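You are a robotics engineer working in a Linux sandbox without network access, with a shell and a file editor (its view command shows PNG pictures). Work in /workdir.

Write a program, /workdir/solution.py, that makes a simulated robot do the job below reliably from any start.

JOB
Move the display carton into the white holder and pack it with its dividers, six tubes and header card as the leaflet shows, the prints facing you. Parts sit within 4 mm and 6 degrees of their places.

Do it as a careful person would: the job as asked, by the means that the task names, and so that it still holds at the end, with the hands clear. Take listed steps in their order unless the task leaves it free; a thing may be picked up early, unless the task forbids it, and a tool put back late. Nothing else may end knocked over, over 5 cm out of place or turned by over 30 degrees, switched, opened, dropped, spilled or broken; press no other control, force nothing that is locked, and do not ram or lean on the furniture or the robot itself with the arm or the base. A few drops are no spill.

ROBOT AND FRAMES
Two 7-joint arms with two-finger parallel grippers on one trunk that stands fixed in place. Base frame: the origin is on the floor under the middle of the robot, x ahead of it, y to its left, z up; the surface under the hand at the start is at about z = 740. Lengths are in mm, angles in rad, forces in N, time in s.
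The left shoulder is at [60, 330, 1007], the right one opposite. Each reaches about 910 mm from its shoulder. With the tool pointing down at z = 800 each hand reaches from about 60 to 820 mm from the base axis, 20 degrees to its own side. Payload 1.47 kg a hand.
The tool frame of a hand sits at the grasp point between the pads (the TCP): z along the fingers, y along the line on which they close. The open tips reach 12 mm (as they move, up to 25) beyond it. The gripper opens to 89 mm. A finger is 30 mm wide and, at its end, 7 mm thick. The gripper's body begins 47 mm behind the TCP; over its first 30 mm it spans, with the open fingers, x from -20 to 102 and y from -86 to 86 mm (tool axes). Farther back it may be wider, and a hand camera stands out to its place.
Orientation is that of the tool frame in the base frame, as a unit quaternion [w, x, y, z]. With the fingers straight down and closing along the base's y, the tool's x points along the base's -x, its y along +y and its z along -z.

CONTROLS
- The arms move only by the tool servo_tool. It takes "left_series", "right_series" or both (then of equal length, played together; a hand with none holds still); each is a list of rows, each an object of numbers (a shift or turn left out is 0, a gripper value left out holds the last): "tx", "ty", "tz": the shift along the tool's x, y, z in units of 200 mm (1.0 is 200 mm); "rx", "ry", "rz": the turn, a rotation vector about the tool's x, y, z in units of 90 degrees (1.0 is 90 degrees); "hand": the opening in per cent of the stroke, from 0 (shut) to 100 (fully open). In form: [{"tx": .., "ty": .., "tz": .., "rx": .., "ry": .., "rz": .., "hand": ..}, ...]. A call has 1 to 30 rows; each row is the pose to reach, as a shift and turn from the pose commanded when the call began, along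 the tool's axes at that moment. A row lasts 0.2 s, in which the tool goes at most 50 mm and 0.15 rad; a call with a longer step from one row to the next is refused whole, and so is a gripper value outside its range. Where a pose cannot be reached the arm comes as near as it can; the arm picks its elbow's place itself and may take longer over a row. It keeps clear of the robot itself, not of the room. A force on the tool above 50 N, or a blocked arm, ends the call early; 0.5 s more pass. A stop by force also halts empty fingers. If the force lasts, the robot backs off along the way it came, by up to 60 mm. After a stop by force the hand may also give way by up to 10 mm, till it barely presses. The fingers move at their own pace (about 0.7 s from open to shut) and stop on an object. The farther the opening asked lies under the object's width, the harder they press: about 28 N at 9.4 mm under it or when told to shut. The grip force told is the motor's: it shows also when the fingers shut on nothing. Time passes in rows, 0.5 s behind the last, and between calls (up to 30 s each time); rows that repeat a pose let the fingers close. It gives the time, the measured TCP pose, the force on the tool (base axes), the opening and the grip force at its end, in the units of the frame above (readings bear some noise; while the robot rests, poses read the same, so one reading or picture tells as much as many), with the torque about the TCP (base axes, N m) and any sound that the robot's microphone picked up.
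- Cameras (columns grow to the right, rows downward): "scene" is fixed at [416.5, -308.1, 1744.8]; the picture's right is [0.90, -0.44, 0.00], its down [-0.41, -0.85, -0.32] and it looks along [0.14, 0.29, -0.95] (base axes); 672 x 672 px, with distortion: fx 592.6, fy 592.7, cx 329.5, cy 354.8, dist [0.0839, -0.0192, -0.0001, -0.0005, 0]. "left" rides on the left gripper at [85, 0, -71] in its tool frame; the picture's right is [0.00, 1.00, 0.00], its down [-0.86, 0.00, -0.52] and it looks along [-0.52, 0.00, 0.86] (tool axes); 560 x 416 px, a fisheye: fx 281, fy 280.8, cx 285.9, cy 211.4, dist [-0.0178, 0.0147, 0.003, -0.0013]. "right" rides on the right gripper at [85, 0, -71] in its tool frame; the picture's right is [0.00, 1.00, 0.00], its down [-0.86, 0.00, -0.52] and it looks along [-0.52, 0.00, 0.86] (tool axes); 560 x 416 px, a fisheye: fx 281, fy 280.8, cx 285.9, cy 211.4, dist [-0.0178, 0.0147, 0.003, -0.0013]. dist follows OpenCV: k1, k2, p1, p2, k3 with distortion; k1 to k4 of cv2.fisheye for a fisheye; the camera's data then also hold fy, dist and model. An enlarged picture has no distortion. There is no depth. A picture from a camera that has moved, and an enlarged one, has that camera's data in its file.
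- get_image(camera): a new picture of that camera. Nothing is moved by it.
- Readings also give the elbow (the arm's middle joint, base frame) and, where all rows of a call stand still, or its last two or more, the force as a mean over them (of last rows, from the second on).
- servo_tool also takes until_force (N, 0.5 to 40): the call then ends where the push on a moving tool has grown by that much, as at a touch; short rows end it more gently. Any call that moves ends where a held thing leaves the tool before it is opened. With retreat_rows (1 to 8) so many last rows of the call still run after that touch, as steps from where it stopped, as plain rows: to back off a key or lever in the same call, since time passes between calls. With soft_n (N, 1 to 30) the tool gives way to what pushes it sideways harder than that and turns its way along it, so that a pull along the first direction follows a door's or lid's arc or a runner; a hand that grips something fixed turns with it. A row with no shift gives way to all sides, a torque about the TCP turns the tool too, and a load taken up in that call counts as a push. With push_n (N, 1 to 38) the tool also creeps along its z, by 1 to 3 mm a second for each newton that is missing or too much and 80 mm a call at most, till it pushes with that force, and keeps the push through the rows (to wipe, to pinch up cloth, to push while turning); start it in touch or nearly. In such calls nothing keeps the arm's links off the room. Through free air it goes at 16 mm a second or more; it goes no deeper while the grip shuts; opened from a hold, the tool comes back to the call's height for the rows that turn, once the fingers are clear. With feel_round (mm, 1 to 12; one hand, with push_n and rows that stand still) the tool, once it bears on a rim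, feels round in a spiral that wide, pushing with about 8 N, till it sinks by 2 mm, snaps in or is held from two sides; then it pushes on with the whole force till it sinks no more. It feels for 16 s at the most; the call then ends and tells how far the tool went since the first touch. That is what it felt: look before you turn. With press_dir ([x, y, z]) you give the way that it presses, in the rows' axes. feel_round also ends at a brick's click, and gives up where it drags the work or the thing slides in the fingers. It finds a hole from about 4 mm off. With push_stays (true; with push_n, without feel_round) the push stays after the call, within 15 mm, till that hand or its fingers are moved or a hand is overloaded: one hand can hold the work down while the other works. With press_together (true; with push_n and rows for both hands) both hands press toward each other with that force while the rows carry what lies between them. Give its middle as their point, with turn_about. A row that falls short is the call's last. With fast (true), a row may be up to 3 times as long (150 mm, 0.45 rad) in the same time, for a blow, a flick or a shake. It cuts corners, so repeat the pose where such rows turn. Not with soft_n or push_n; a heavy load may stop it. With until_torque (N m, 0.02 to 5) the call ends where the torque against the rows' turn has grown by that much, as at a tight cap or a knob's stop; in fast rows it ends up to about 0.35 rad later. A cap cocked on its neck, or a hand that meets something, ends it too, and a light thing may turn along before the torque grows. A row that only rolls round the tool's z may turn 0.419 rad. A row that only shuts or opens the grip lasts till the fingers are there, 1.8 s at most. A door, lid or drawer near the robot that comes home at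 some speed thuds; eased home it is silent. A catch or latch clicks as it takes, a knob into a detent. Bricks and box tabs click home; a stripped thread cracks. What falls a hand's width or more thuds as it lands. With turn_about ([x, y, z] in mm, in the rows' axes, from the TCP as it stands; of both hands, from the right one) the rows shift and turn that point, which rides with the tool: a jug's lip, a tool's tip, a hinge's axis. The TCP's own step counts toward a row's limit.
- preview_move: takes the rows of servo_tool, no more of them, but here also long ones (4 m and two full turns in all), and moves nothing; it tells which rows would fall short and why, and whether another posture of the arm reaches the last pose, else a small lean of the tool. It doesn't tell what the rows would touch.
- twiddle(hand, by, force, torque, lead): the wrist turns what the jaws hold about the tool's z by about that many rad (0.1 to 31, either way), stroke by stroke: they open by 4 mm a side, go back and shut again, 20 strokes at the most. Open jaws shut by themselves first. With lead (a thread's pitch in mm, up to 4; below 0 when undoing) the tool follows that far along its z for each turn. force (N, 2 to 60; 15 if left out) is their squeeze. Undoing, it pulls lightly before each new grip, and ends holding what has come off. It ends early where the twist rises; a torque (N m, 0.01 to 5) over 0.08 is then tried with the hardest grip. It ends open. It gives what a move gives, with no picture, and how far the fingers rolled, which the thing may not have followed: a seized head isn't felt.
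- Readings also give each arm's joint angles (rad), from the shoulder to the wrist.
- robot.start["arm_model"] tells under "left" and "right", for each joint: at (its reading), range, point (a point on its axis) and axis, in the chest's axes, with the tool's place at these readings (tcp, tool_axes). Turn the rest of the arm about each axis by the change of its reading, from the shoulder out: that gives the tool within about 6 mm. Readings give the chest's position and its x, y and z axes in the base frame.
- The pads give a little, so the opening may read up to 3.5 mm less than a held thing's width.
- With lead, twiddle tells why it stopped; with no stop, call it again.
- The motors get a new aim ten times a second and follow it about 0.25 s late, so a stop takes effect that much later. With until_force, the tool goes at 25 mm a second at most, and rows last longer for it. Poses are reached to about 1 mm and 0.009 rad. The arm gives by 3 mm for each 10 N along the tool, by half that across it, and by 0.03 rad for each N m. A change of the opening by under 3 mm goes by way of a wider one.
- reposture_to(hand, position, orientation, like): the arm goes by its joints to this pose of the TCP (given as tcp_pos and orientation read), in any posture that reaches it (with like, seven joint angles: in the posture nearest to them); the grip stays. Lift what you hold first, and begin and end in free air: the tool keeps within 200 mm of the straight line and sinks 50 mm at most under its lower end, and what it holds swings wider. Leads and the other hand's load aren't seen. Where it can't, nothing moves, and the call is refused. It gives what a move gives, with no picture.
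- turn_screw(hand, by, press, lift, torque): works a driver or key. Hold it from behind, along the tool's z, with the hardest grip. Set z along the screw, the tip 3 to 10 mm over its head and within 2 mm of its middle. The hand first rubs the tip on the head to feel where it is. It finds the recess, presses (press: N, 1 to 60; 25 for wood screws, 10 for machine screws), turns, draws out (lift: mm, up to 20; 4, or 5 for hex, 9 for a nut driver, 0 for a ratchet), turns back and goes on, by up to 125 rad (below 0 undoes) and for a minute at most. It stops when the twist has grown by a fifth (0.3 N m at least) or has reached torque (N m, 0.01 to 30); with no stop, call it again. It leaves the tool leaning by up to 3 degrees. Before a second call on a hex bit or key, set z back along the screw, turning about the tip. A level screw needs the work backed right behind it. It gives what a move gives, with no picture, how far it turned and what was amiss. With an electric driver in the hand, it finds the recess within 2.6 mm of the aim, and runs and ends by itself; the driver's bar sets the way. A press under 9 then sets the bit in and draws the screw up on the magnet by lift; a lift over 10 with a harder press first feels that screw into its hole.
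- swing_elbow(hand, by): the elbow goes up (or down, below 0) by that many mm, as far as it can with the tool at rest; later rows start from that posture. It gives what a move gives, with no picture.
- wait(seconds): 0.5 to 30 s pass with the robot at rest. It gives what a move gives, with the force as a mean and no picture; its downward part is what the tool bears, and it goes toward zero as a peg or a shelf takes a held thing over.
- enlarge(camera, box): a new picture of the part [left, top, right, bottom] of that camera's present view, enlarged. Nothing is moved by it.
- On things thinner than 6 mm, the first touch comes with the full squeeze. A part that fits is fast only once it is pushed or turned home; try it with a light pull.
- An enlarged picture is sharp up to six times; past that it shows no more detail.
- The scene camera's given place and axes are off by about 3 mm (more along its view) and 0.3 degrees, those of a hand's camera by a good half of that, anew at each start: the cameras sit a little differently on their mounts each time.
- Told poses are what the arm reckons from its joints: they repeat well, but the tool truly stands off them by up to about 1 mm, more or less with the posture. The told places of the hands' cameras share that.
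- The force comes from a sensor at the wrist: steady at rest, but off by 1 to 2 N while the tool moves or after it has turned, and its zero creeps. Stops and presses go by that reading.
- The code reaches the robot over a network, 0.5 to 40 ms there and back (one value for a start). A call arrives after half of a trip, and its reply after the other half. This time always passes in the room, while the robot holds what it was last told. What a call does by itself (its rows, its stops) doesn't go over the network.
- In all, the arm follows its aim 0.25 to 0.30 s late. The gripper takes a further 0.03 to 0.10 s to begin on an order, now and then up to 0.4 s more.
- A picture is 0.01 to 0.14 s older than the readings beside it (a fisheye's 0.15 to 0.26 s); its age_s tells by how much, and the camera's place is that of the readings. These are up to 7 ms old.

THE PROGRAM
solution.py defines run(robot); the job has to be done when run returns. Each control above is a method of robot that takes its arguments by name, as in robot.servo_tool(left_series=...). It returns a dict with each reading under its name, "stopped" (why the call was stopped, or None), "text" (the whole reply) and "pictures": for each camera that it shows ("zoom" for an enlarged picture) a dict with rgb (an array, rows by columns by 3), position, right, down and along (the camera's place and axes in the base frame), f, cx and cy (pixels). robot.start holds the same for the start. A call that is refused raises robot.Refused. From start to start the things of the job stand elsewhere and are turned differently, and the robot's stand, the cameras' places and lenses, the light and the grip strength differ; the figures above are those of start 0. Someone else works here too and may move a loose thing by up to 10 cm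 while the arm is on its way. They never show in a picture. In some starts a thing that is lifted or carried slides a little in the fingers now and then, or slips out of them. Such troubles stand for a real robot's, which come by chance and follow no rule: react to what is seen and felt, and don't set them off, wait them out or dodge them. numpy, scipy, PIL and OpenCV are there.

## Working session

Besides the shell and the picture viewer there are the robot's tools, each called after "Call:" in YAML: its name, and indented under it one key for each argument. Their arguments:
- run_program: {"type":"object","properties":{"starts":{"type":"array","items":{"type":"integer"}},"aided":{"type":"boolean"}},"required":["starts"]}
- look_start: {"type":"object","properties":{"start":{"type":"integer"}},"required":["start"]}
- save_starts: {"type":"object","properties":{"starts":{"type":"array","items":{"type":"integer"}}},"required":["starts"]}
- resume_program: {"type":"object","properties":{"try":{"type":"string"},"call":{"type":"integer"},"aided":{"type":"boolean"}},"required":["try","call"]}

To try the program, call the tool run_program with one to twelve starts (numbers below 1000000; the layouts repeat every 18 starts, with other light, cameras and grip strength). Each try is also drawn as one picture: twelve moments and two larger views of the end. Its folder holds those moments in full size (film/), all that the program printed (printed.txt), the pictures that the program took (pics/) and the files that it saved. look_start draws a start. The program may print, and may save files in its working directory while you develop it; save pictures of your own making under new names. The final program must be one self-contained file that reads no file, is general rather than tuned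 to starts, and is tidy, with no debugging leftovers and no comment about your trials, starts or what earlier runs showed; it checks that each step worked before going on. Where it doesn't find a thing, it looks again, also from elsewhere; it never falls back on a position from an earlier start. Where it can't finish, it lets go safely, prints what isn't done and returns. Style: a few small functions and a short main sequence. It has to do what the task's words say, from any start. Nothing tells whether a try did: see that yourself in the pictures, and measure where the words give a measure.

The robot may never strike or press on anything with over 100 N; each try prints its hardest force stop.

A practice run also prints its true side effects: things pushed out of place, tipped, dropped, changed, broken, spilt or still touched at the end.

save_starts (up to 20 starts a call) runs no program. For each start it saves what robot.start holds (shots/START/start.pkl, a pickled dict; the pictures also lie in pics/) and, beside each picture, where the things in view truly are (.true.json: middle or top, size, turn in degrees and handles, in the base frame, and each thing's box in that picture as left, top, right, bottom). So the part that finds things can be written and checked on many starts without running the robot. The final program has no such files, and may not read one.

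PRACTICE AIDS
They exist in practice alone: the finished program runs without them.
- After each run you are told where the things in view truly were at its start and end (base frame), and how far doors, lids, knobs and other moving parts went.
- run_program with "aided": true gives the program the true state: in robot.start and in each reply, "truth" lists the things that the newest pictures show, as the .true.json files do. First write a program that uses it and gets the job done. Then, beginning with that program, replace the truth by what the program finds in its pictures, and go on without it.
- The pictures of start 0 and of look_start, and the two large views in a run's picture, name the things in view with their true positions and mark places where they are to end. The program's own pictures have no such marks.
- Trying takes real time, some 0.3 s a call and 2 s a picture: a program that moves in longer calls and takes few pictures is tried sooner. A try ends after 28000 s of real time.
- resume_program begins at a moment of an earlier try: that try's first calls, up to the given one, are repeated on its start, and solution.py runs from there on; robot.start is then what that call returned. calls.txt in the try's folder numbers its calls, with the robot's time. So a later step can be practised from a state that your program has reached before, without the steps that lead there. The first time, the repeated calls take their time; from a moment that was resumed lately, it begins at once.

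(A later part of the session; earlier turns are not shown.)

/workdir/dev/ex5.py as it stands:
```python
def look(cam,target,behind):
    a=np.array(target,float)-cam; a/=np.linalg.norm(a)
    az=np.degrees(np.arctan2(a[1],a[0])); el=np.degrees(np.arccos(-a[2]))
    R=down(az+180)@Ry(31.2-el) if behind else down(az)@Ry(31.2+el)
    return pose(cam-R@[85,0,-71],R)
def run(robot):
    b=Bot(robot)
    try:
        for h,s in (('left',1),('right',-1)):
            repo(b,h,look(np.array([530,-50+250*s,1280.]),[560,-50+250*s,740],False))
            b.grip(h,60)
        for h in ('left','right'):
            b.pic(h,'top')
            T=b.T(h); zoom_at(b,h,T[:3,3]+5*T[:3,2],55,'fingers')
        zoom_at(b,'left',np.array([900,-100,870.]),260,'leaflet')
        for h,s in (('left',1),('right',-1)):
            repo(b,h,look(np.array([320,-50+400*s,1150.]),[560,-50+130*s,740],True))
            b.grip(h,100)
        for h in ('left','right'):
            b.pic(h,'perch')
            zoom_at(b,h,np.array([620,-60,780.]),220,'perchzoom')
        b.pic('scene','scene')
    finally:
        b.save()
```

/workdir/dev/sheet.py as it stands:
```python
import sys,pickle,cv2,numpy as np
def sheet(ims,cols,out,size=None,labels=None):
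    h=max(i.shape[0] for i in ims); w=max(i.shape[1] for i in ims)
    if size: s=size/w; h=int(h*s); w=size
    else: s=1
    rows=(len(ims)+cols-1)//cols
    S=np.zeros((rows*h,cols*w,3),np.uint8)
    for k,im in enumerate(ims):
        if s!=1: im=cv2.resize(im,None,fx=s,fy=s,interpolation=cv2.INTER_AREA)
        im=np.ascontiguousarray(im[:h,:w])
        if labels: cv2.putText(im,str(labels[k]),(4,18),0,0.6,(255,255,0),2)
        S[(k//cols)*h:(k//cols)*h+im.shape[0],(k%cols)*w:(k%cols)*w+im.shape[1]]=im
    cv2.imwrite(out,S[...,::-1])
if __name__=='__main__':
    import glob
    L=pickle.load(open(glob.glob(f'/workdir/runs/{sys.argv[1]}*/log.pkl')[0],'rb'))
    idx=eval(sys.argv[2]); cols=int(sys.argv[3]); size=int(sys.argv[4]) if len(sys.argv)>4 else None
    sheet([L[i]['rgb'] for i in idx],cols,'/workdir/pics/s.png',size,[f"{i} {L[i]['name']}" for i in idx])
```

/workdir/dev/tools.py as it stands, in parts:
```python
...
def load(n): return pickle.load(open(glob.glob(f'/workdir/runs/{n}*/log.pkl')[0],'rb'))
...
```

Call:
run_program:
  starts: [36,37,38,39,40,41,42,43,44,45,46,47]
  aided: true

```text
start 36: the program ran to its end; ended at 19 s after 18 calls; force stops 0; side effects: none; picture: runs/008_start36/film.png
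truly, at the start (base frame, mm): display carton middle [458.0, 72.0, 773.0], turned -53.0 degrees; long divider middle [700.0, 120.0, 770.0], turned -90.0 degrees; short divider middle [648.0, 166.0, 770.0], turned -90.0 degrees; short divider middle [648.0, 74.0, 770.0], turned -90.0 degrees; display tube middle [544.0, -122.0, 805.0], turned 43.0 degrees; display tube middle [472.0, -298.0, 799.0], turned 12.0 degrees; display tube middle [704.0, -107.0, 799.0], turned 40.0 degrees; display tube middle [741.0, -241.0, 799.0], turned -49.0 degrees; display tube middle [444.0, -76.0, 799.0], turned 179.0 degrees; display tube middle [561.0, -318.0, 767.0], turned 1.0 degrees; header card middle [753.0, 120.0, 831.0], turned -90.0 degrees; taped parcel middle [925.0, 280.0, 775.0], turned -92.0 degrees
truly, at the end (base frame, mm): display carton middle [458.0, 72.0, 773.0], turned -53.0 degrees; long divider middle [700.0, 120.0, 770.0], turned -90.0 degrees; short divider middle [648.0, 166.0, 770.0], turned -90.0 degrees; short divider middle [648.0, 74.0, 770.0], turned -90.0 degrees; display tube middle [544.0, -122.0, 805.0], turned 43.0 degrees; display tube middle [472.0, -298.0, 799.0], turned 12.0 degrees; display tube middle [704.0, -107.0, 799.0], turned 40.0 degrees; display tube middle [741.0, -241.0, 799.0], turned -49.0 degrees; display tube middle [444.0, -76.0, 799.0], turned 179.0 degrees; display tube middle [561.0, -318.0, 767.0], turned 1.0 degrees; header card middle [753.0, 120.0, 831.0], turned -90.0 degrees
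repo left [ 499.9  200.  1173.4] err [ 0.1 -0.3 -0.3] 0.41 None [0.391, -0.466, -0.012, 2.124, -0.267, 0.937, 0.469] [ 0.37 -0.47  0.    2.13 -0.26  0.93  0.47] 4.0
grip 52.7 0.1 [0.6, 0.7, -0.6]
repo right [ 499.9 -300.  1173.4] err [-0.2  0.6  0.1] 0.22 None [0.091, -0.548, 0.002, 2.196, -0.068, 0.899, 0.117] [ 0.09 -0.55  0.    2.2  -0.06  0.9   0.11] 3.5
grip 52.7 0.0 [-0.3, -0.4, -0.3]
repo left [ 383.9  278.1 1095.1] err [-0.2  0.2  0.1] 0.3 None [0.066, -0.62, 0.005, 2.264, 0.126, 1.37, 2.354] [ 0.07 -0.62  0.    2.26  0.13  1.37  2.35] 2.9
grip 88.8 0.0 [0.0, 0.7, -0.4]
repo right [ 383.9 -378.1 1095.1] err [ 0.   0.  -0.6] 0.15 None [-0.288, -0.583, 0.019, 2.229, 0.173, 1.419, 2.009] [-0.26 -0.58  0.    2.23  0.16  1.42  2.02] 2.8
grip 88.8 0.0 [-0.3, -0.2, -0.2]

start 37: the program ran to its end; ended at 19 s after 18 calls; force stops 0; side effects: none; picture: runs/008_start37/film.png
truly, at the start (base frame, mm): display carton middle [467.0, 220.0, 773.0], turned 148.0 degrees; long divider middle [700.0, 170.0, 770.0], turned -90.0 degrees; short divider middle [648.0, 216.0, 770.0], turned -90.0 degrees; short divider middle [648.0, 124.0, 770.0], turned -90.0 degrees; display tube middle [530.0, -376.0, 799.0], turned -143.0 degrees; display tube middle [641.0, -93.0, 805.0], turned 85.0 degrees; display tube middle [397.0, -98.0, 799.0], turned 12.0 degrees; display tube middle [708.0, -165.0, 750.0], turned 4.0 degrees; display tube middle [774.0, -281.0, 799.0], turned 82.0 degrees; display tube middle [411.0, -379.0, 799.0], turned 34.0 degrees; header card middle [753.0, 170.0, 831.0], turned -90.0 degrees
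truly, at the end (base frame, mm): display carton middle [467.0, 220.0, 773.0], turned 148.0 degrees; long divider middle [700.0, 170.0, 770.0], turned -90.0 degrees; short divider middle [648.0, 216.0, 770.0], turned -90.0 degrees; short divider middle [648.0, 124.0, 770.0], turned -90.0 degrees; display tube middle [530.0, -376.0, 799.0], turned -143.0 degrees; display tube middle [641.0, -93.0, 805.0], turned 85.0 degrees; display tube middle [397.0, -98.0, 799.0], turned 12.0 degrees; display tube middle [708.0, -165.0, 750.0], turned 4.0 degrees; display tube middle [774.0, -281.0, 799.0], turned 82.0 degrees; display tube middle [411.0, -379.0, 799.0], turned 34.0 degrees; header card middle [753.0, 170.0, 831.0], turned -90.0 degrees
repo left [ 499.9  200.  1173.4] err [-0.1  0.4 -0.1] 0.26 None [0.382, -0.469, -0.01, 2.129, -0.26, 0.929, 0.468] [ 0.37 -0.47  0.    2.13 -0.26  0.93  0.47] 4.0
grip 52.8 0.1 [-0.2, 0.2, -0.7]
repo right [ 499.9 -300.  1173.4] err [0.4 0.2 0. ] 0.33 None [0.108, -0.552, -0.016, 2.203, -0.073, 0.894, 0.126] [ 0.09 -0.55  0.    2.2  -0.06  0.89  0.11] 3.5
grip 52.8 0.0 [0.1, 0.4, 0.3]
repo left [ 383.9  278.1 1095.1] err [-0.   0.5  0.2] 0.12 None [0.059, -0.618, 0.009, 2.26, 0.131, 1.374, 2.347] [ 0.07 -0.62  0.    2.26  0.13  1.37  2.35] 3.0
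grip 88.8 0.2 [-0.1, 0.1, -0.2]
repo right [ 383.9 -378.1 1095.1] err [ 0.3 -0.6  0.1] 0.29 None [-0.288, -0.585, 0.021, 2.229, 0.169, 1.419, 2.009] [-0.26 -0.58  0.    2.23  0.16  1.42  2.02] 2.9
grip 88.8 0.0 [0.0, 0.4, 0.0]

start 38: the program ran to its end; ended at 19 s after 18 calls; force stops 0; side effects: none; picture: runs/008_start38/film.png
truly, at the start (base frame, mm): display carton middle [455.0, 196.0, 773.0], turned -163.0 degrees; long divider middle [700.0, 120.0, 770.0], turned -90.0 degrees; short divider middle [648.0, 166.0, 770.0], turned -90.0 degrees; short divider middle [648.0, 74.0, 770.0], turned -90.0 degrees; display tube middle [480.0, -121.0, 799.0], turned 68.0 degrees; display tube middle [529.0, -450.0, 799.0], turned -151.0 degrees; display tube middle [477.0, -238.0, 799.0], turned -146.0 degrees; display tube middle [730.0, -233.0, 799.0], turned -161.0 degrees; display tube middle [580.0, -259.0, 805.0], turned 3.0 degrees; display tube middle [740.0, -86.0, 799.0], turned 49.0 degrees; header card middle [753.0, 120.0, 831.0], turned -90.0 degrees
truly, at the end (base frame, mm): display carton middle [455.0, 196.0, 773.0], turned -163.0 degrees; long divider middle [700.0, 120.0, 770.0], turned -90.0 degrees; short divider middle [648.0, 166.0, 770.0], turned -90.0 degrees; short divider middle [648.0, 74.0, 770.0], turned -90.0 degrees; display tube middle [480.0, -121.0, 799.0], turned 68.0 degrees; display tube middle [529.0, -450.0, 799.0], turned -151.0 degrees; display tube middle [477.0, -238.0, 799.0], turned -146.0 degrees; display tube middle [730.0, -233.0, 799.0], turned -161.0 degrees; display tube middle [580.0, -259.0, 805.0], turned 3.0 degrees; display tube middle [740.0, -86.0, 799.0], turned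 49.0 degrees; header card middle [753.0, 120.0, 831.0], turned -90.0 degrees
repo left [ 499.9  200.  1173.4] err [-0.2 -0.4 -0.4] 0.13 None [0.368, -0.466, 0.005, 2.126, -0.26, 0.932, 0.469] [ 0.37 -0.47  0.    2.13 -0.26  0.93  0.47] 4.3
grip 52.8 0.1 [-1.6, -0.9, 0.2]
repo right [ 499.9 -300.  1173.4] err [0.3 0.2 0.2] 0.17 None [0.096, -0.552, -0.003, 2.201, -0.073, 0.895, 0.119] [ 0.09 -0.55  0.    2.2  -0.06  0.89  0.11] 3.6
grip 52.8 0.0 [0.1, -1.3, 0.2]
repo left [ 383.9  278.1 1095.1] err [-0.1 -0.2 -0. ] 0.13 None [0.065, -0.618, 0.005, 2.26, 0.129, 1.372, 2.349] [ 0.07 -0.62  0.    2.26  0.13  1.37  2.35] 3.0
grip 88.9 0.1 [0.0, -0.1, 0.2]
repo right [ 383.9 -378.1 1095.1] err [ 0.3 -0.1 -0.1] 0.4 None [-0.284, -0.579, 0.016, 2.225, 0.173, 1.422, 2.012] [-0.26 -0.58  0.    2.23  0.16  1.42  2.02] 2.9
grip 88.9 0.0 [-0.4, 0.0, -0.1]

start 39: the program ran to its end; ended at 18 s after 18 calls; force stops 0; side effects: none; picture: runs/008_start39/film.png
truly, at the start (base frame, mm): display carton middle [456.0, 107.0, 773.0], turned 53.0 degrees; long divider middle [700.0, 170.0, 770.0], turned -90.0 degrees; short divider middle [648.0, 216.0, 770.0], turned -90.0 degrees; short divider middle [648.0, 124.0, 770.0], turned -90.0 degrees; display tube middle [339.0, -211.0, 799.0], turned -67.0 degrees; display tube middle [452.0, -181.0, 799.0], turned 93.0 degrees; display tube middle [515.0, -269.0, 799.0], turned 164.0 degrees; display tube middle [482.0, -335.0, 799.0], turned -26.0 degrees; display tube middle [505.0, -429.0, 799.0], turned 22.0 degrees; display tube middle [728.0, -181.0, 799.0], turned 148.0 degrees; header card middle [753.0, 170.0, 831.0], turned -90.0 degrees
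truly, at the end (base frame, mm): display carton middle [456.0, 107.0, 773.0], turned 53.0 degrees; long divider middle [700.0, 170.0, 770.0], turned -90.0 degrees; short divider middle [648.0, 216.0, 770.0], turned -90.0 degrees; short divider middle [648.0, 124.0, 770.0], turned -90.0 degrees; display tube middle [339.0, -211.0, 799.0], turned -67.0 degrees; display tube middle [452.0, -181.0, 799.0], turned 93.0 degrees; display tube middle [515.0, -269.0, 799.0], turned 164.0 degrees; display tube middle [482.0, -335.0, 799.0], turned -26.0 degrees; display tube middle [505.0, -429.0, 799.0], turned 22.0 degrees; display tube middle [728.0, -181.0, 799.0], turned 148.0 degrees; header card middle [753.0, 170.0, 831.0], turned -90.0 degrees
repo left [ 499.9  200.  1173.4] err [-0.1 -0.4  0.7] 0.24 None [0.38, -0.468, -0.003, 2.126, -0.267, 0.935, 0.475] [ 0.37 -0.47  0.    2.13 -0.26  0.93  0.47] 3.0
grip 52.8 0.1 [-0.1, 0.1, -0.6]
repo right [ 499.9 -300.  1173.4] err [-0.7 -0.2  0.1] 0.13 None [0.093, -0.548, -0.002, 2.197, -0.068, 0.895, 0.117] [ 0.09 -0.55  0.    2.2  -0.06  0.89  0.11] 3.6
grip 52.8 0.0 [-0.6, 0.3, -0.5]
repo left [ 383.9  278.1 1095.1] err [-0.5 -0.1 -0.3] 0.31 None [0.065, -0.621, 0.005, 2.265, 0.129, 1.368, 2.347] [ 0.07 -0.62  0.    2.26  0.13  1.37  2.35] 2.9
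grip 88.8 0.1 [-0.1, 0.0, 0.0]
repo right [ 383.9 -378.1 1095.1] err [ 0.5  0.6 -0.2] 0.19 None [-0.283, -0.579, 0.017, 2.225, 0.168, 1.419, 2.011] [-0.26 -0.58  0.    2.23  0.16  1.42  2.02] 2.9
grip 88.8 0.1 [-0.3, 0.0, 0.2]

start 40: the program ran to its end; ended at 18 s after 18 calls; force stops 0; side effects: none; picture: runs/008_start40/film.png
truly, at the start (base frame, mm): display carton middle [479.0, 197.0, 773.0], turned 91.0 degrees; long divider middle [700.0, 220.0, 770.0], turned -90.0 degrees; short divider middle [648.0, 266.0, 770.0], turned -90.0 degrees; short divider middle [648.0, 174.0, 770.0], turned -90.0 degrees; display tube middle [734.0, -466.0, 799.0], turned 158.0 degrees; display tube middle [473.0, -394.0, 799.0], turned -132.0 degrees; display tube middle [477.0, -135.0, 799.0], turned 153.0 degrees; display tube middle [762.0, -393.0, 799.0], turned 100.0 degrees; display tube middle [790.0, -216.0, 799.0], turned 26.0 degrees; display tube middle [615.0, -211.0, 764.0], turned 41.0 degrees; header card middle [753.0, 220.0, 831.0], turned -90.0 degrees
truly, at the end (base frame, mm): display carton middle [479.0, 197.0, 773.0], turned 91.0 degrees; long divider middle [700.0, 220.0, 770.0], turned -90.0 degrees; short divider middle [648.0, 266.0, 770.0], turned -90.0 degrees; short divider middle [648.0, 174.0, 770.0], turned -90.0 degrees; display tube middle [734.0, -466.0, 799.0], turned 158.0 degrees; display tube middle [473.0, -394.0, 799.0], turned -132.0 degrees; display tube middle [477.0, -135.0, 799.0], turned 153.0 degrees; display tube middle [762.0, -393.0, 799.0], turned 100.0 degrees; display tube middle [790.0, -216.0, 799.0], turned 26.0 degrees; display tube middle [615.0, -211.0, 764.0], turned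 41.0 degrees; header card middle [753.0, 220.0, 831.0], turned -90.0 degrees
repo left [ 499.9  200.  1173.4] err [ 0.5 -0.3  0.4] 0.31 None [0.36, -0.469, 0.012, 2.131, -0.258, 0.93, 0.473] [ 0.37 -0.47  0.    2.13 -0.26  0.93  0.47] 3.0
grip 52.8 0.0 [-1.7, -0.2, 1.0]
repo right [ 499.9 -300.  1173.4] err [-0.2  0.4 -0. ] 0.14 None [0.094, -0.55, -0.002, 2.199, -0.07, 0.895, 0.12] [ 0.09 -0.55  0.    2.2  -0.06  0.89  0.11] 3.6
grip 52.8 0.0 [2.2, -0.4, 0.5]
repo left [ 383.9  278.1 1095.1] err [ 0.  -0.1  0.3] 0.05 None [0.066, -0.618, 0.003, 2.26, 0.129, 1.374, 2.349] [ 0.07 -0.62  0.    2.26  0.13  1.37  2.35] 2.9
grip 88.8 0.1 [-0.7, -0.7, 0.0]
repo right [ 383.9 -378.1 1095.1] err [-0.1  0.1  0.3] 0.13 None [-0.304, -0.583, 0.03, 2.227, 0.18, 1.421, 2.0] [-0.26 -0.58  0.    2.23  0.16  1.42  2.02] 2.9
grip 88.8 0.1 [0.7, 0.2, 0.1]

start 41: the program ran to its end; ended at 20 s after 18 calls; force stops 0; side effects: none; picture: runs/008_start41/film.png
truly, at the start (base frame, mm): display carton middle [355.0, 184.0, 773.0], turned 65.0 degrees; long divider middle [700.0, 320.0, 770.0], turned -90.0 degrees; short divider middle [648.0, 366.0, 770.0], turned -90.0 degrees; short divider middle [648.0, 274.0, 770.0], turned -90.0 degrees; display tube middle [454.0, -36.0, 799.0], turned -23.0 degrees; display tube middle [668.0, -333.0, 805.0], turned 25.0 degrees; display tube middle [674.0, 76.0, 805.0], turned 95.0 degrees; display tube middle [470.0, -145.0, 799.0], turned 34.0 degrees; display tube middle [470.0, 46.0, 799.0], turned -60.0 degrees; display tube middle [726.0, -54.0, 799.0], turned 180.0 degrees; header card middle [753.0, 320.0, 831.0], turned -90.0 degrees
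truly, at the end (base frame, mm): display carton middle [355.0, 184.0, 773.0], turned 65.0 degrees; long divider middle [700.0, 320.0, 770.0], turned -90.0 degrees; short divider middle [648.0, 366.0, 770.0], turned -90.0 degrees; short divider middle [648.0, 274.0, 770.0], turned -90.0 degrees; display tube middle [454.0, -36.0, 799.0], turned -23.0 degrees; display tube middle [668.0, -333.0, 805.0], turned 25.0 degrees; display tube middle [674.0, 76.0, 805.0], turned 95.0 degrees; display tube middle [470.0, -145.0, 799.0], turned 34.0 degrees; display tube middle [470.0, 46.0, 799.0], turned -60.0 degrees; display tube middle [726.0, -54.0, 799.0], turned 180.0 degrees; header card middle [753.0, 320.0, 831.0], turned -90.0 degrees
repo left [ 499.9  200.  1173.4] err [ 0.3  0.  -0.4] 0.3 None [0.379, -0.468, -0.005, 2.128, -0.258, 0.932, 0.468] [ 0.37 -0.47  0.    2.13 -0.26  0.93  0.47] 4.3
grip 52.8 0.0 [-1.4, -0.1, 0.6]
repo right [ 499.9 -300.  1173.4] err [ 0.3 -0.1  0.1] 0.17 None [0.079, -0.552, 0.007, 2.203, -0.052, 0.892, 0.101] [ 0.09 -0.55  0.    2.2  -0.06  0.89  0.11] 3.7
grip 52.8 0.0 [-0.6, -0.8, 0.6]
repo left [ 383.9  278.1 1095.1] err [-0.4  0.2  0.5] 0.32 None [0.058, -0.62, 0.012, 2.262, 0.129, 1.374, 2.353] [ 0.07 -0.62  0.    2.26  0.13  1.37  2.35] 3.0
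grip 88.7 0.2 [-0.3, -0.2, 0.6]
repo right [ 383.9 -378.1 1095.1] err [ 0.1 -0.   0.1] 0.27 None [-0.29, -0.578, 0.021, 2.224, 0.171, 1.424, 2.005] [-0.26 -0.58  0.    2.23  0.16  1.42  2.02] 2.9
grip 88.7 0.0 [0.0, -0.2, 0.1]

start 42: the program ran to its end; ended at 19 s after 18 calls; force stops 0; side effects: none; picture: runs/008_start42/film.png
truly, at the start (base frame, mm): display carton middle [444.0, 308.0, 773.0], turned 152.0 degrees; long divider middle [700.0, 270.0, 770.0], turned -90.0 degrees; short divider middle [648.0, 316.0, 770.0], turned -90.0 degrees; short divider middle [648.0, 224.0, 770.0], turned -90.0 degrees; display tube middle [443.0, 9.0, 799.0], turned -140.0 degrees; display tube middle [485.0, -293.0, 799.0], turned -111.0 degrees; display tube middle [539.0, 33.0, 805.0], turned -178.0 degrees; display tube middle [755.0, -246.0, 799.0], turned -126.0 degrees; display tube middle [744.0, -63.0, 749.0], turned -94.0 degrees; display tube middle [459.0, -71.0, 799.0], turned 59.0 degrees; header card middle [753.0, 270.0, 831.0], turned -90.0 degrees
truly, at the end (base frame, mm): display carton middle [444.0, 308.0, 773.0], turned 152.0 degrees; long divider middle [700.0, 270.0, 770.0], turned -90.0 degrees; short divider middle [648.0, 316.0, 770.0], turned -90.0 degrees; short divider middle [648.0, 224.0, 770.0], turned -90.0 degrees; display tube middle [443.0, 9.0, 799.0], turned -140.0 degrees; display tube middle [485.0, -293.0, 799.0], turned -111.0 degrees; display tube middle [539.0, 33.0, 805.0], turned -178.0 degrees; display tube middle [755.0, -246.0, 799.0], turned -126.0 degrees; display tube middle [744.0, -63.0, 749.0], turned -94.0 degrees; display tube middle [459.0, -71.0, 799.0], turned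 59.0 degrees; header card middle [753.0, 270.0, 831.0], turned -90.0 degrees
repo left [ 499.9  200.  1173.4] err [ 0.5 -0.3 -0.1] 0.24 None [0.38, -0.469, -0.003, 2.131, -0.269, 0.929, 0.478] [ 0.37 -0.47  0.    2.13 -0.26  0.93  0.47] 4.1
grip 52.6 0.2 [2.1, 3.0, -9.5]
repo right [ 499.9 -300.  1173.4] err [ 0.2  0.1 -0. ] 0.31 None [0.089, -0.553, -0.002, 2.203, -0.059, 0.89, 0.106] [ 0.09 -0.55  0.    2.2  -0.06  0.89  0.11] 3.7
grip 52.6 0.0 [0.1, -0.2, -0.1]
repo left [ 383.9  278.1 1095.1] err [-0.7  0.3 -0.1] 0.16 None [0.065, -0.62, 0.005, 2.264, 0.127, 1.372, 2.351] [ 0.07 -0.62  0.    2.26  0.13  1.37  2.35] 3.1
grip 88.9 0.1 [1.0, 0.8, -2.1]
repo right [ 383.9 -378.1 1095.1] err [ 0.  -0.1  0.2] 0.15 None [-0.283, -0.583, 0.014, 2.227, 0.169, 1.421, 2.011] [-0.26 -0.58  0.    2.23  0.16  1.42  2.02] 2.9
grip 88.9 0.1 [-0.2, 0.2, -0.1]

start 43: the program ran to its end; ended at 19 s after 18 calls; force stops 0; side effects: none; picture: runs/008_start43/film.png
truly, at the start (base frame, mm): display carton middle [486.0, 142.0, 773.0], turned 153.0 degrees; long divider middle [700.0, 220.0, 770.0], turned -90.0 degrees; short divider middle [648.0, 266.0, 770.0], turned -90.0 degrees; short divider middle [648.0, 174.0, 770.0], turned -90.0 degrees; display tube middle [774.0, -109.0, 749.0], turned -87.0 degrees; display tube middle [486.0, -91.0, 799.0], turned -3.0 degrees; display tube middle [767.0, -364.0, 749.0], turned 91.0 degrees; display tube middle [485.0, -326.0, 749.0], turned 77.0 degrees; display tube middle [571.0, -84.0, 805.0], turned -4.0 degrees; display tube middle [467.0, -382.0, 799.0], turned -30.0 degrees; header card middle [753.0, 220.0, 831.0], turned -90.0 degrees
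truly, at the end (base frame, mm): display carton middle [486.0, 142.0, 773.0], turned 153.0 degrees; long divider middle [700.0, 220.0, 770.0], turned -90.0 degrees; short divider middle [648.0, 266.0, 770.0], turned -90.0 degrees; short divider middle [648.0, 174.0, 770.0], turned -90.0 degrees; display tube middle [774.0, -109.0, 749.0], turned -87.0 degrees; display tube middle [486.0, -91.0, 799.0], turned -3.0 degrees; display tube middle [767.0, -364.0, 749.0], turned 91.0 degrees; display tube middle [485.0, -326.0, 749.0], turned 77.0 degrees; display tube middle [571.0, -84.0, 805.0], turned -4.0 degrees; display tube middle [467.0, -382.0, 799.0], turned -30.0 degrees; header card middle [753.0, 220.0, 831.0], turned -90.0 degrees
repo left [ 499.9  200.  1173.4] err [ 0.5  0.4 -0.3] 0.32 None [0.394, -0.469, -0.019, 2.129, -0.267, 0.934, 0.473] [ 0.37 -0.47  0.    2.13 -0.26  0.93  0.47] 4.2
grip 52.9 0.1 [0.5, -0.1, -0.2]
repo right [ 499.9 -300.  1173.4] err [-0.1 -0.6  0.4] 0.24 None [0.096, -0.552, -0.007, 2.201, -0.068, 0.894, 0.115] [ 0.09 -0.55  0.    2.2  -0.06  0.89  0.11] 3.6
grip 52.9 0.0 [0.4, -1.7, -2.6]
repo left [ 383.9  278.1 1095.1] err [-0.5 -0.3 -0.1] 0.13 None [0.065, -0.62, 0.003, 2.264, 0.129, 1.37, 2.347] [ 0.07 -0.62  0.    2.26  0.13  1.37  2.35] 2.9
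grip 88.9 0.1 [0.2, -0.2, 0.1]
repo right [ 383.9 -378.1 1095.1] err [-0.3  0.3 -0.1] 0.23 None [-0.288, -0.581, 0.017, 2.229, 0.175, 1.421, 2.004] [-0.26 -0.58  0.    2.23  0.16  1.42  2.02] 2.9
grip 88.9 0.0 [0.3, 0.2, -1.5]

start 44: the program ran to its end; ended at 19 s after 18 calls; force stops 0; side effects: none; picture: runs/008_start44/film.png
truly, at the start (base frame, mm): display carton middle [463.0, 79.0, 773.0], turned 52.0 degrees; long divider middle [700.0, 120.0, 770.0], turned -90.0 degrees; short divider middle [648.0, 166.0, 770.0], turned -90.0 degrees; short divider middle [648.0, 74.0, 770.0], turned -90.0 degrees; display tube middle [404.0, -158.0, 799.0], turned -173.0 degrees; display tube middle [528.0, -410.0, 799.0], turned 127.0 degrees; display tube middle [588.0, -83.0, 805.0], turned 118.0 degrees; display tube middle [641.0, -583.0, 799.0], turned -179.0 degrees; display tube middle [608.0, -216.0, 805.0], turned -148.0 degrees; display tube middle [733.0, -190.0, 799.0], turned 122.0 degrees; header card middle [753.0, 120.0, 831.0], turned -90.0 degrees
truly, at the end (base frame, mm): display carton middle [463.0, 79.0, 773.0], turned 52.0 degrees; long divider middle [700.0, 120.0, 770.0], turned -90.0 degrees; short divider middle [648.0, 166.0, 770.0], turned -90.0 degrees; short divider middle [648.0, 74.0, 770.0], turned -90.0 degrees; display tube middle [404.0, -158.0, 799.0], turned -173.0 degrees; display tube middle [528.0, -410.0, 799.0], turned 127.0 degrees; display tube middle [588.0, -83.0, 805.0], turned 118.0 degrees; display tube middle [641.0, -583.0, 799.0], turned -179.0 degrees; display tube middle [608.0, -216.0, 805.0], turned -148.0 degrees; display tube middle [733.0, -190.0, 799.0], turned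 122.0 degrees; header card middle [753.0, 120.0, 831.0], turned -90.0 degrees
repo left [ 499.9  200.  1173.4] err [-0.1  0.3 -0.1] 0.25 None [0.354, -0.466, 0.014, 2.126, -0.246, 0.932, 0.457] [ 0.37 -0.47  0.    2.13 -0.26  0.93  0.47] 4.2
grip 52.9 0.1 [-2.8, -4.3, -1.4]
repo right [ 499.9 -300.  1173.4] err [ 0.1 -0.1 -0.2] 0.13 None [0.089, -0.55, 0.0, 2.201, -0.065, 0.894, 0.115] [ 0.09 -0.55  0.    2.2  -0.06  0.89  0.11] 3.6
grip 52.9 0.0 [0.2, -0.6, 0.5]
repo left [ 383.9  278.1 1095.1] err [-0.1 -0.1 -0.3] 0.25 None [0.063, -0.616, 0.005, 2.26, 0.131, 1.374, 2.347] [ 0.07 -0.62  0.    2.26  0.13  1.37  2.35] 2.9
grip 88.8 0.2 [-0.1, -0.6, -0.3]
repo right [ 383.9 -378.1 1095.1] err [ 0.5  0.2 -0. ] 0.27 None [-0.291, -0.583, 0.024, 2.229, 0.173, 1.417, 2.005] [-0.26 -0.58  0.    2.23  0.16  1.42  2.02] 2.9
grip 88.8 0.1 [0.1, -0.1, 0.1]

start 45: the program ran to its end; ended at 19 s after 18 calls; force stops 0; side effects: none; picture: runs/008_start45/film.png
truly, at the start (base frame, mm): display carton middle [365.0, 105.0, 773.0], turned 29.0 degrees; long divider middle [700.0, 270.0, 770.0], turned -90.0 degrees; short divider middle [648.0, 316.0, 770.0], turned -90.0 degrees; short divider middle [648.0, 224.0, 770.0], turned -90.0 degrees; display tube middle [760.0, -37.0, 799.0], turned 178.0 degrees; display tube middle [424.0, -175.0, 799.0], turned 19.0 degrees; display tube middle [745.0, -116.0, 799.0], turned 167.0 degrees; display tube middle [475.0, -334.0, 799.0], turned 77.0 degrees; display tube middle [724.0, -381.0, 799.0], turned 32.0 degrees; display tube middle [443.0, -88.0, 799.0], turned 70.0 degrees; header card middle [753.0, 270.0, 831.0], turned -90.0 degrees
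truly, at the end (base frame, mm): display carton middle [365.0, 105.0, 773.0], turned 29.0 degrees; long divider middle [700.0, 270.0, 770.0], turned -90.0 degrees; short divider middle [648.0, 316.0, 770.0], turned -90.0 degrees; short divider middle [648.0, 224.0, 770.0], turned -90.0 degrees; display tube middle [760.0, -37.0, 799.0], turned 178.0 degrees; display tube middle [424.0, -175.0, 799.0], turned 19.0 degrees; display tube middle [745.0, -116.0, 799.0], turned 167.0 degrees; display tube middle [475.0, -334.0, 799.0], turned 77.0 degrees; display tube middle [724.0, -381.0, 799.0], turned 32.0 degrees; display tube middle [443.0, -88.0, 799.0], turned 70.0 degrees; header card middle [753.0, 270.0, 831.0], turned -90.0 degrees
repo left [ 499.9  200.  1173.4] err [ 0.3 -0.1  0.2] 0.21 None [0.382, -0.469, -0.007, 2.131, -0.267, 0.93, 0.476] [ 0.37 -0.47  0.    2.13 -0.26  0.93  0.47] 4.1
grip 52.8 0.1 [0.0, 0.6, -0.2]
repo right [ 499.9 -300.  1173.4] err [-0.4  0.1  0.1] 0.37 None [0.094, -0.55, -0.007, 2.201, -0.061, 0.892, 0.11] [ 0.09 -0.55  0.    2.2  -0.06  0.89  0.11] 3.6
grip 52.8 0.0 [-1.1, -0.1, -0.5]
repo left [ 383.9  278.1 1095.1] err [-0.7 -0.   0.5] 0.26 None [0.065, -0.621, 0.002, 2.264, 0.131, 1.372, 2.349] [ 0.07 -0.62  0.    2.26  0.13  1.37  2.35] 2.9
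grip 88.8 0.0 [0.0, 0.4, 0.0]
repo right [ 383.9 -378.1 1095.1] err [ 0.6 -0.   0. ] 0.19 None [-0.283, -0.579, 0.014, 2.225, 0.173, 1.421, 2.007] [-0.26 -0.58  0.    2.23  0.16  1.42  2.02] 2.8
grip 88.8 0.1 [-0.3, -0.3, -0.4]

start 46: the program ran to its end; ended at 20 s after 18 calls; force stops 0; side effects: none; picture: runs/008_start46/film.png
truly, at the start (base frame, mm): display carton middle [425.0, 144.0, 773.0], turned -146.0 degrees; long divider middle [700.0, 220.0, 770.0], turned -90.0 degrees; short divider middle [648.0, 266.0, 770.0], turned -90.0 degrees; short divider middle [648.0, 174.0, 770.0], turned -90.0 degrees; display tube middle [774.0, -122.0, 749.0], turned -8.0 degrees; display tube middle [776.0, -362.0, 799.0], turned 32.0 degrees; display tube middle [438.0, -51.0, 799.0], turned -145.0 degrees; display tube middle [562.0, -144.0, 805.0], turned -71.0 degrees; display tube middle [595.0, -42.0, 805.0], turned 36.0 degrees; display tube middle [652.0, -487.0, 799.0], turned -54.0 degrees; header card middle [753.0, 220.0, 831.0], turned -90.0 degrees
truly, at the end (base frame, mm): display carton middle [425.0, 144.0, 773.0], turned -146.0 degrees; long divider middle [700.0, 220.0, 770.0], turned -90.0 degrees; short divider middle [648.0, 266.0, 770.0], turned -90.0 degrees; short divider middle [648.0, 174.0, 770.0], turned -90.0 degrees; display tube middle [774.0, -122.0, 749.0], turned -8.0 degrees; display tube middle [776.0, -362.0, 799.0], turned 32.0 degrees; display tube middle [438.0, -51.0, 799.0], turned -145.0 degrees; display tube middle [562.0, -144.0, 805.0], turned -71.0 degrees; display tube middle [595.0, -42.0, 805.0], turned 36.0 degrees; display tube middle [652.0, -487.0, 799.0], turned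 -54.0 degrees; header card middle [753.0, 220.0, 831.0], turned -90.0 degrees
repo left [ 499.9  200.  1173.4] err [ 0.8  0.  -0.3] 0.17 None [0.361, -0.471, 0.009, 2.135, -0.255, 0.925, 0.466] [ 0.37 -0.47  0.    2.13 -0.26  0.93  0.47] 4.4
grip 52.8 0.0 [-1.1, 0.4, 0.9]
repo right [ 499.9 -300.  1173.4] err [ 0.  -0.3  0.6] 0.18 None [0.091, -0.55, -0.002, 2.197, -0.068, 0.899, 0.113] [ 0.09 -0.55  0.    2.2  -0.06  0.89  0.11] 3.6
grip 52.8 0.0 [0.1, -0.1, 0.2]
repo left [ 383.9  278.1 1095.1] err [-0.3  0.4  0.2] 0.27 None [0.068, -0.623, 0.003, 2.267, 0.129, 1.368, 2.353] [ 0.07 -0.62  0.    2.26  0.13  1.37  2.35] 3.0
grip 88.7 0.1 [0.1, 0.4, 0.9]
repo right [ 383.9 -378.1 1095.1] err [ 0.3 -0.3  0.3] 0.32 None [-0.29, -0.588, 0.023, 2.231, 0.171, 1.417, 2.011] [-0.26 -0.58  0.    2.23  0.16  1.42  2.02] 2.9
grip 88.7 0.1 [-0.2, -0.3, 0.1]

start 47: the program ran to its end; ended at 19 s after 18 calls; force stops 0; side effects: none; picture: runs/008_start47/film.png
truly, at the start (base frame, mm): display carton middle [483.0, 214.0, 773.0], turned -6.0 degrees; long divider middle [700.0, 170.0, 770.0], turned -90.0 degrees; short divider middle [648.0, 216.0, 770.0], turned -90.0 degrees; short divider middle [648.0, 124.0, 770.0], turned -90.0 degrees; display tube middle [460.0, -21.0, 799.0], turned 10.0 degrees; display tube middle [756.0, -208.0, 799.0], turned 22.0 degrees; display tube middle [437.0, -199.0, 799.0], turned 87.0 degrees; display tube middle [708.0, -522.0, 799.0], turned 95.0 degrees; display tube middle [465.0, -413.0, 749.0], turned 94.0 degrees; display tube middle [513.0, -274.0, 799.0], turned -6.0 degrees; header card middle [753.0, 170.0, 831.0], turned -90.0 degrees
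truly, at the end (base frame, mm): display carton middle [483.0, 214.0, 773.0], turned -6.0 degrees; long divider middle [700.0, 170.0, 770.0], turned -90.0 degrees; short divider middle [648.0, 216.0, 770.0], turned -90.0 degrees; short divider middle [648.0, 124.0, 770.0], turned -90.0 degrees; display tube middle [460.0, -21.0, 799.0], turned 10.0 degrees; display tube middle [756.0, -208.0, 799.0], turned 22.0 degrees; display tube middle [437.0, -199.0, 799.0], turned 87.0 degrees; display tube middle [708.0, -522.0, 799.0], turned 95.0 degrees; display tube middle [465.0, -413.0, 749.0], turned 94.0 degrees; display tube middle [513.0, -274.0, 799.0], turned -6.0 degrees; header card middle [753.0, 170.0, 831.0], turned -90.0 degrees
repo left [ 499.9  200.  1173.4] err [-0.5  0.2  0.4] 0.27 None [0.374, -0.469, -0.003, 2.128, -0.253, 0.93, 0.463] [ 0.37 -0.47  0.    2.13 -0.26  0.93  0.47] 4.3
grip 52.8 0.0 [4.9, 1.4, 2.2]
repo right [ 499.9 -300.  1173.4] err [0.5 0.1 0.1] 0.14 None [0.087, -0.55, 0.0, 2.199, -0.061, 0.895, 0.11] [ 0.09 -0.55  0.    2.2  -0.06  0.89  0.11] 3.6
grip 52.8 0.0 [-0.3, 1.1, -3.7]
repo left [ 383.9  278.1 1095.1] err [-0.4  0.2 -0.4] 0.12 None [0.059, -0.618, 0.009, 2.262, 0.131, 1.374, 2.347] [ 0.07 -0.62  0.    2.26  0.13  1.37  2.35] 2.9
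grip 88.8 0.0 [1.9, 0.2, 0.6]
repo right [ 383.9 -378.1 1095.1] err [-0.3  0.1  0.3] 0.32 None [-0.29, -0.585, 0.021, 2.229, 0.173, 1.419, 2.011] [-0.26 -0.58  0.    2.23  0.16  1.42  2.02] 2.9
grip 88.8 0.1 [-0.3, 1.2, -1.0]
```

```bash
cd /workdir/dev; (echo "print=lambda *a,**k:None"; cat base0.py kin0.py ex5.py) > ../solution.py; cat > t2.py <<'E'
exec(open('tools.py').read())
import sys
def L_(s): return pickle.load(open(glob.glob(f'/workdir/runs/*_start{s}/log.pkl')[-1],'rb'))
ims=[];lab=[]
for s in (36,40,43):
    L=L_(s)
    for i in (0,2,5,7): ims.append(L[i]['rgb']); lab.append(f"{s} {L[i]['cam']} {L[i]['name']}")
sheet(ims,4,'/workdir/pics/s.png',None,lab)
E
python3 t2.py
```

```text
(no output)
```

Call:
run_program:
  starts: [48,49,50,51,52,53]
  aided: true

```text
start 48: the program ran to its end; ended at 19 s after 18 calls; force stops 0; side effects: none; picture: runs/009_start48/film.png
truly, at the start (base frame, mm): display carton middle [444.0, 168.0, 773.0], turned -148.0 degrees; long divider middle [700.0, 120.0, 770.0], turned -90.0 degrees; short divider middle [648.0, 166.0, 770.0], turned -90.0 degrees; short divider middle [648.0, 74.0, 770.0], turned -90.0 degrees; display tube middle [655.0, -141.0, 805.0], turned 4.0 degrees; display tube middle [746.0, -378.0, 799.0], turned -97.0 degrees; display tube middle [590.0, -112.0, 805.0], turned 141.0 degrees; display tube middle [600.0, -217.0, 805.0], turned -47.0 degrees; display tube middle [489.0, -447.0, 799.0], turned -20.0 degrees; display tube middle [472.0, -326.0, 799.0], turned -117.0 degrees; header card middle [753.0, 120.0, 831.0], turned -90.0 degrees
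truly, at the end (base frame, mm): display carton middle [444.0, 168.0, 773.0], turned -148.0 degrees; long divider middle [700.0, 120.0, 770.0], turned -90.0 degrees; short divider middle [648.0, 166.0, 770.0], turned -90.0 degrees; short divider middle [648.0, 74.0, 770.0], turned -90.0 degrees; display tube middle [655.0, -141.0, 805.0], turned 4.0 degrees; display tube middle [746.0, -378.0, 799.0], turned -97.0 degrees; display tube middle [590.0, -112.0, 805.0], turned 141.0 degrees; display tube middle [600.0, -217.0, 805.0], turned -47.0 degrees; display tube middle [489.0, -447.0, 799.0], turned -20.0 degrees; display tube middle [472.0, -326.0, 799.0], turned -117.0 degrees; header card middle [753.0, 120.0, 831.0], turned -90.0 degrees

start 49: the program ran to its end; ended at 18 s after 18 calls; force stops 0; side effects: none; picture: runs/009_start49/film.png
truly, at the start (base frame, mm): display carton middle [459.0, 73.0, 773.0], turned -12.0 degrees; long divider middle [700.0, 120.0, 770.0], turned -90.0 degrees; short divider middle [648.0, 166.0, 770.0], turned -90.0 degrees; short divider middle [648.0, 74.0, 770.0], turned -90.0 degrees; display tube middle [736.0, -159.0, 799.0], turned 13.0 degrees; display tube middle [677.0, -250.0, 805.0], turned -155.0 degrees; display tube middle [489.0, -392.0, 799.0], turned -11.0 degrees; display tube middle [656.0, -584.0, 799.0], turned 97.0 degrees; display tube middle [785.0, -425.0, 799.0], turned 10.0 degrees; display tube middle [613.0, -112.0, 805.0], turned -34.0 degrees; header card middle [753.0, 120.0, 831.0], turned -90.0 degrees
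truly, at the end (base frame, mm): display carton middle [459.0, 73.0, 773.0], turned -12.0 degrees; long divider middle [700.0, 120.0, 770.0], turned -90.0 degrees; short divider middle [648.0, 166.0, 770.0], turned -90.0 degrees; short divider middle [648.0, 74.0, 770.0], turned -90.0 degrees; display tube middle [736.0, -159.0, 799.0], turned 13.0 degrees; display tube middle [677.0, -250.0, 805.0], turned -155.0 degrees; display tube middle [489.0, -392.0, 799.0], turned -11.0 degrees; display tube middle [656.0, -584.0, 799.0], turned 97.0 degrees; display tube middle [785.0, -425.0, 799.0], turned 10.0 degrees; display tube middle [613.0, -112.0, 805.0], turned -34.0 degrees; header card middle [753.0, 120.0, 831.0], turned -90.0 degrees

start 50: the program ran to its end; ended at 19 s after 18 calls; force stops 0; side effects: none; picture: runs/009_start50/film.png
truly, at the start (base frame, mm): display carton middle [502.0, 342.0, 773.0], turned 66.0 degrees; long divider middle [750.0, 270.0, 770.0], turned -90.0 degrees; short divider middle [698.0, 316.0, 770.0], turned -90.0 degrees; short divider middle [698.0, 224.0, 770.0], turned -90.0 degrees; display tube middle [634.0, -200.0, 805.0], turned -124.0 degrees; display tube middle [818.0, 4.0, 799.0], turned -51.0 degrees; display tube middle [672.0, -169.0, 767.0], turned -163.0 degrees; display tube middle [776.0, -376.0, 799.0], turned -5.0 degrees; display tube middle [730.0, -104.0, 805.0], turned -8.0 degrees; display tube middle [501.0, -15.0, 799.0], turned 59.0 degrees; header card middle [803.0, 270.0, 831.0], turned -90.0 degrees
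truly, at the end (base frame, mm): display carton middle [502.0, 342.0, 773.0], turned 66.0 degrees; long divider middle [750.0, 270.0, 770.0], turned -90.0 degrees; short divider middle [698.0, 316.0, 770.0], turned -90.0 degrees; short divider middle [698.0, 224.0, 770.0], turned -90.0 degrees; display tube middle [634.0, -200.0, 805.0], turned -124.0 degrees; display tube middle [818.0, 4.0, 799.0], turned -51.0 degrees; display tube middle [672.0, -169.0, 767.0], turned -163.0 degrees; display tube middle [776.0, -376.0, 799.0], turned -5.0 degrees; display tube middle [730.0, -104.0, 805.0], turned -8.0 degrees; display tube middle [501.0, -15.0, 799.0], turned 59.0 degrees; header card middle [803.0, 270.0, 831.0], turned -90.0 degrees

start 51: the program ran to its end; ended at 19 s after 18 calls; force stops 0; side effects: none; picture: runs/009_start51/film.png
truly, at the start (base frame, mm): display carton middle [534.0, 382.0, 773.0], turned -147.0 degrees; long divider middle [750.0, 270.0, 770.0], turned -90.0 degrees; short divider middle [698.0, 316.0, 770.0], turned -90.0 degrees; short divider middle [698.0, 224.0, 770.0], turned -90.0 degrees; display tube middle [598.0, 194.0, 749.0], turned -172.0 degrees; display tube middle [780.0, -11.0, 799.0], turned 12.0 degrees; display tube middle [545.0, -89.0, 799.0], turned 32.0 degrees; display tube middle [657.0, -101.0, 768.0], turned -151.0 degrees; display tube middle [663.0, -470.0, 749.0], turned 4.0 degrees; display tube middle [500.0, -293.0, 799.0], turned -73.0 degrees; header card middle [803.0, 270.0, 831.0], turned -90.0 degrees
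truly, at the end (base frame, mm): display carton middle [534.0, 382.0, 773.0], turned -147.0 degrees; long divider middle [750.0, 270.0, 770.0], turned -90.0 degrees; short divider middle [698.0, 316.0, 770.0], turned -90.0 degrees; short divider middle [698.0, 224.0, 770.0], turned -90.0 degrees; display tube middle [598.0, 194.0, 749.0], turned -172.0 degrees; display tube middle [780.0, -11.0, 799.0], turned 12.0 degrees; display tube middle [545.0, -89.0, 799.0], turned 32.0 degrees; display tube middle [657.0, -101.0, 768.0], turned -151.0 degrees; display tube middle [663.0, -470.0, 749.0], turned 4.0 degrees; display tube middle [500.0, -293.0, 799.0], turned -73.0 degrees; header card middle [803.0, 270.0, 831.0], turned -90.0 degrees

start 52: the program ran to its end; ended at 18 s after 18 calls; force stops 0; side effects: none; picture: runs/009_start52/film.png
truly, at the start (base frame, mm): display carton middle [470.0, 255.0, 773.0], turned -85.0 degrees; long divider middle [700.0, 170.0, 770.0], turned -90.0 degrees; short divider middle [648.0, 216.0, 770.0], turned -90.0 degrees; short divider middle [648.0, 124.0, 770.0], turned -90.0 degrees; display tube middle [426.0, -153.0, 799.0], turned -62.0 degrees; display tube middle [475.0, -383.0, 799.0], turned 165.0 degrees; display tube middle [748.0, -330.0, 799.0], turned -174.0 degrees; display tube middle [658.0, -130.0, 805.0], turned 120.0 degrees; display tube middle [381.0, -422.0, 799.0], turned -64.0 degrees; display tube middle [739.0, -219.0, 799.0], turned 38.0 degrees; header card middle [753.0, 170.0, 831.0], turned -90.0 degrees
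truly, at the end (base frame, mm): display carton middle [470.0, 255.0, 773.0], turned -85.0 degrees; long divider middle [700.0, 170.0, 770.0], turned -90.0 degrees; short divider middle [648.0, 216.0, 770.0], turned -90.0 degrees; short divider middle [648.0, 124.0, 770.0], turned -90.0 degrees; display tube middle [426.0, -153.0, 799.0], turned -62.0 degrees; display tube middle [475.0, -383.0, 799.0], turned 165.0 degrees; display tube middle [748.0, -330.0, 799.0], turned -174.0 degrees; display tube middle [658.0, -130.0, 805.0], turned 120.0 degrees; display tube middle [381.0, -422.0, 799.0], turned -64.0 degrees; display tube middle [739.0, -219.0, 799.0], turned 38.0 degrees; header card middle [753.0, 170.0, 831.0], turned -90.0 degrees

start 53: the program ran to its end; ended at 19 s after 18 calls; force stops 0; side effects: none; picture: runs/009_start53/film.png
truly, at the start (base frame, mm): display carton middle [464.0, 119.0, 773.0], turned -92.0 degrees; long divider middle [700.0, 170.0, 770.0], turned -90.0 degrees; short divider middle [648.0, 216.0, 770.0], turned -90.0 degrees; short divider middle [648.0, 124.0, 770.0], turned -90.0 degrees; display tube middle [530.0, -439.0, 799.0], turned -35.0 degrees; display tube middle [784.0, -228.0, 799.0], turned -138.0 degrees; display tube middle [601.0, -54.0, 805.0], turned 57.0 degrees; display tube middle [761.0, -149.0, 799.0], turned -91.0 degrees; display tube middle [415.0, -349.0, 799.0], turned 177.0 degrees; display tube middle [662.0, -200.0, 805.0], turned 43.0 degrees; header card middle [753.0, 170.0, 831.0], turned -90.0 degrees
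truly, at the end (base frame, mm): display carton middle [464.0, 119.0, 773.0], turned -92.0 degrees; long divider middle [700.0, 170.0, 770.0], turned -90.0 degrees; short divider middle [648.0, 216.0, 770.0], turned -90.0 degrees; short divider middle [648.0, 124.0, 770.0], turned -90.0 degrees; display tube middle [530.0, -439.0, 799.0], turned -35.0 degrees; display tube middle [784.0, -228.0, 799.0], turned -138.0 degrees; display tube middle [601.0, -54.0, 805.0], turned 57.0 degrees; display tube middle [761.0, -149.0, 799.0], turned -91.0 degrees; display tube middle [415.0, -349.0, 799.0], turned 177.0 degrees; display tube middle [662.0, -200.0, 805.0], turned 43.0 degrees; header card middle [753.0, 170.0, 831.0], turned -90.0 degrees
```

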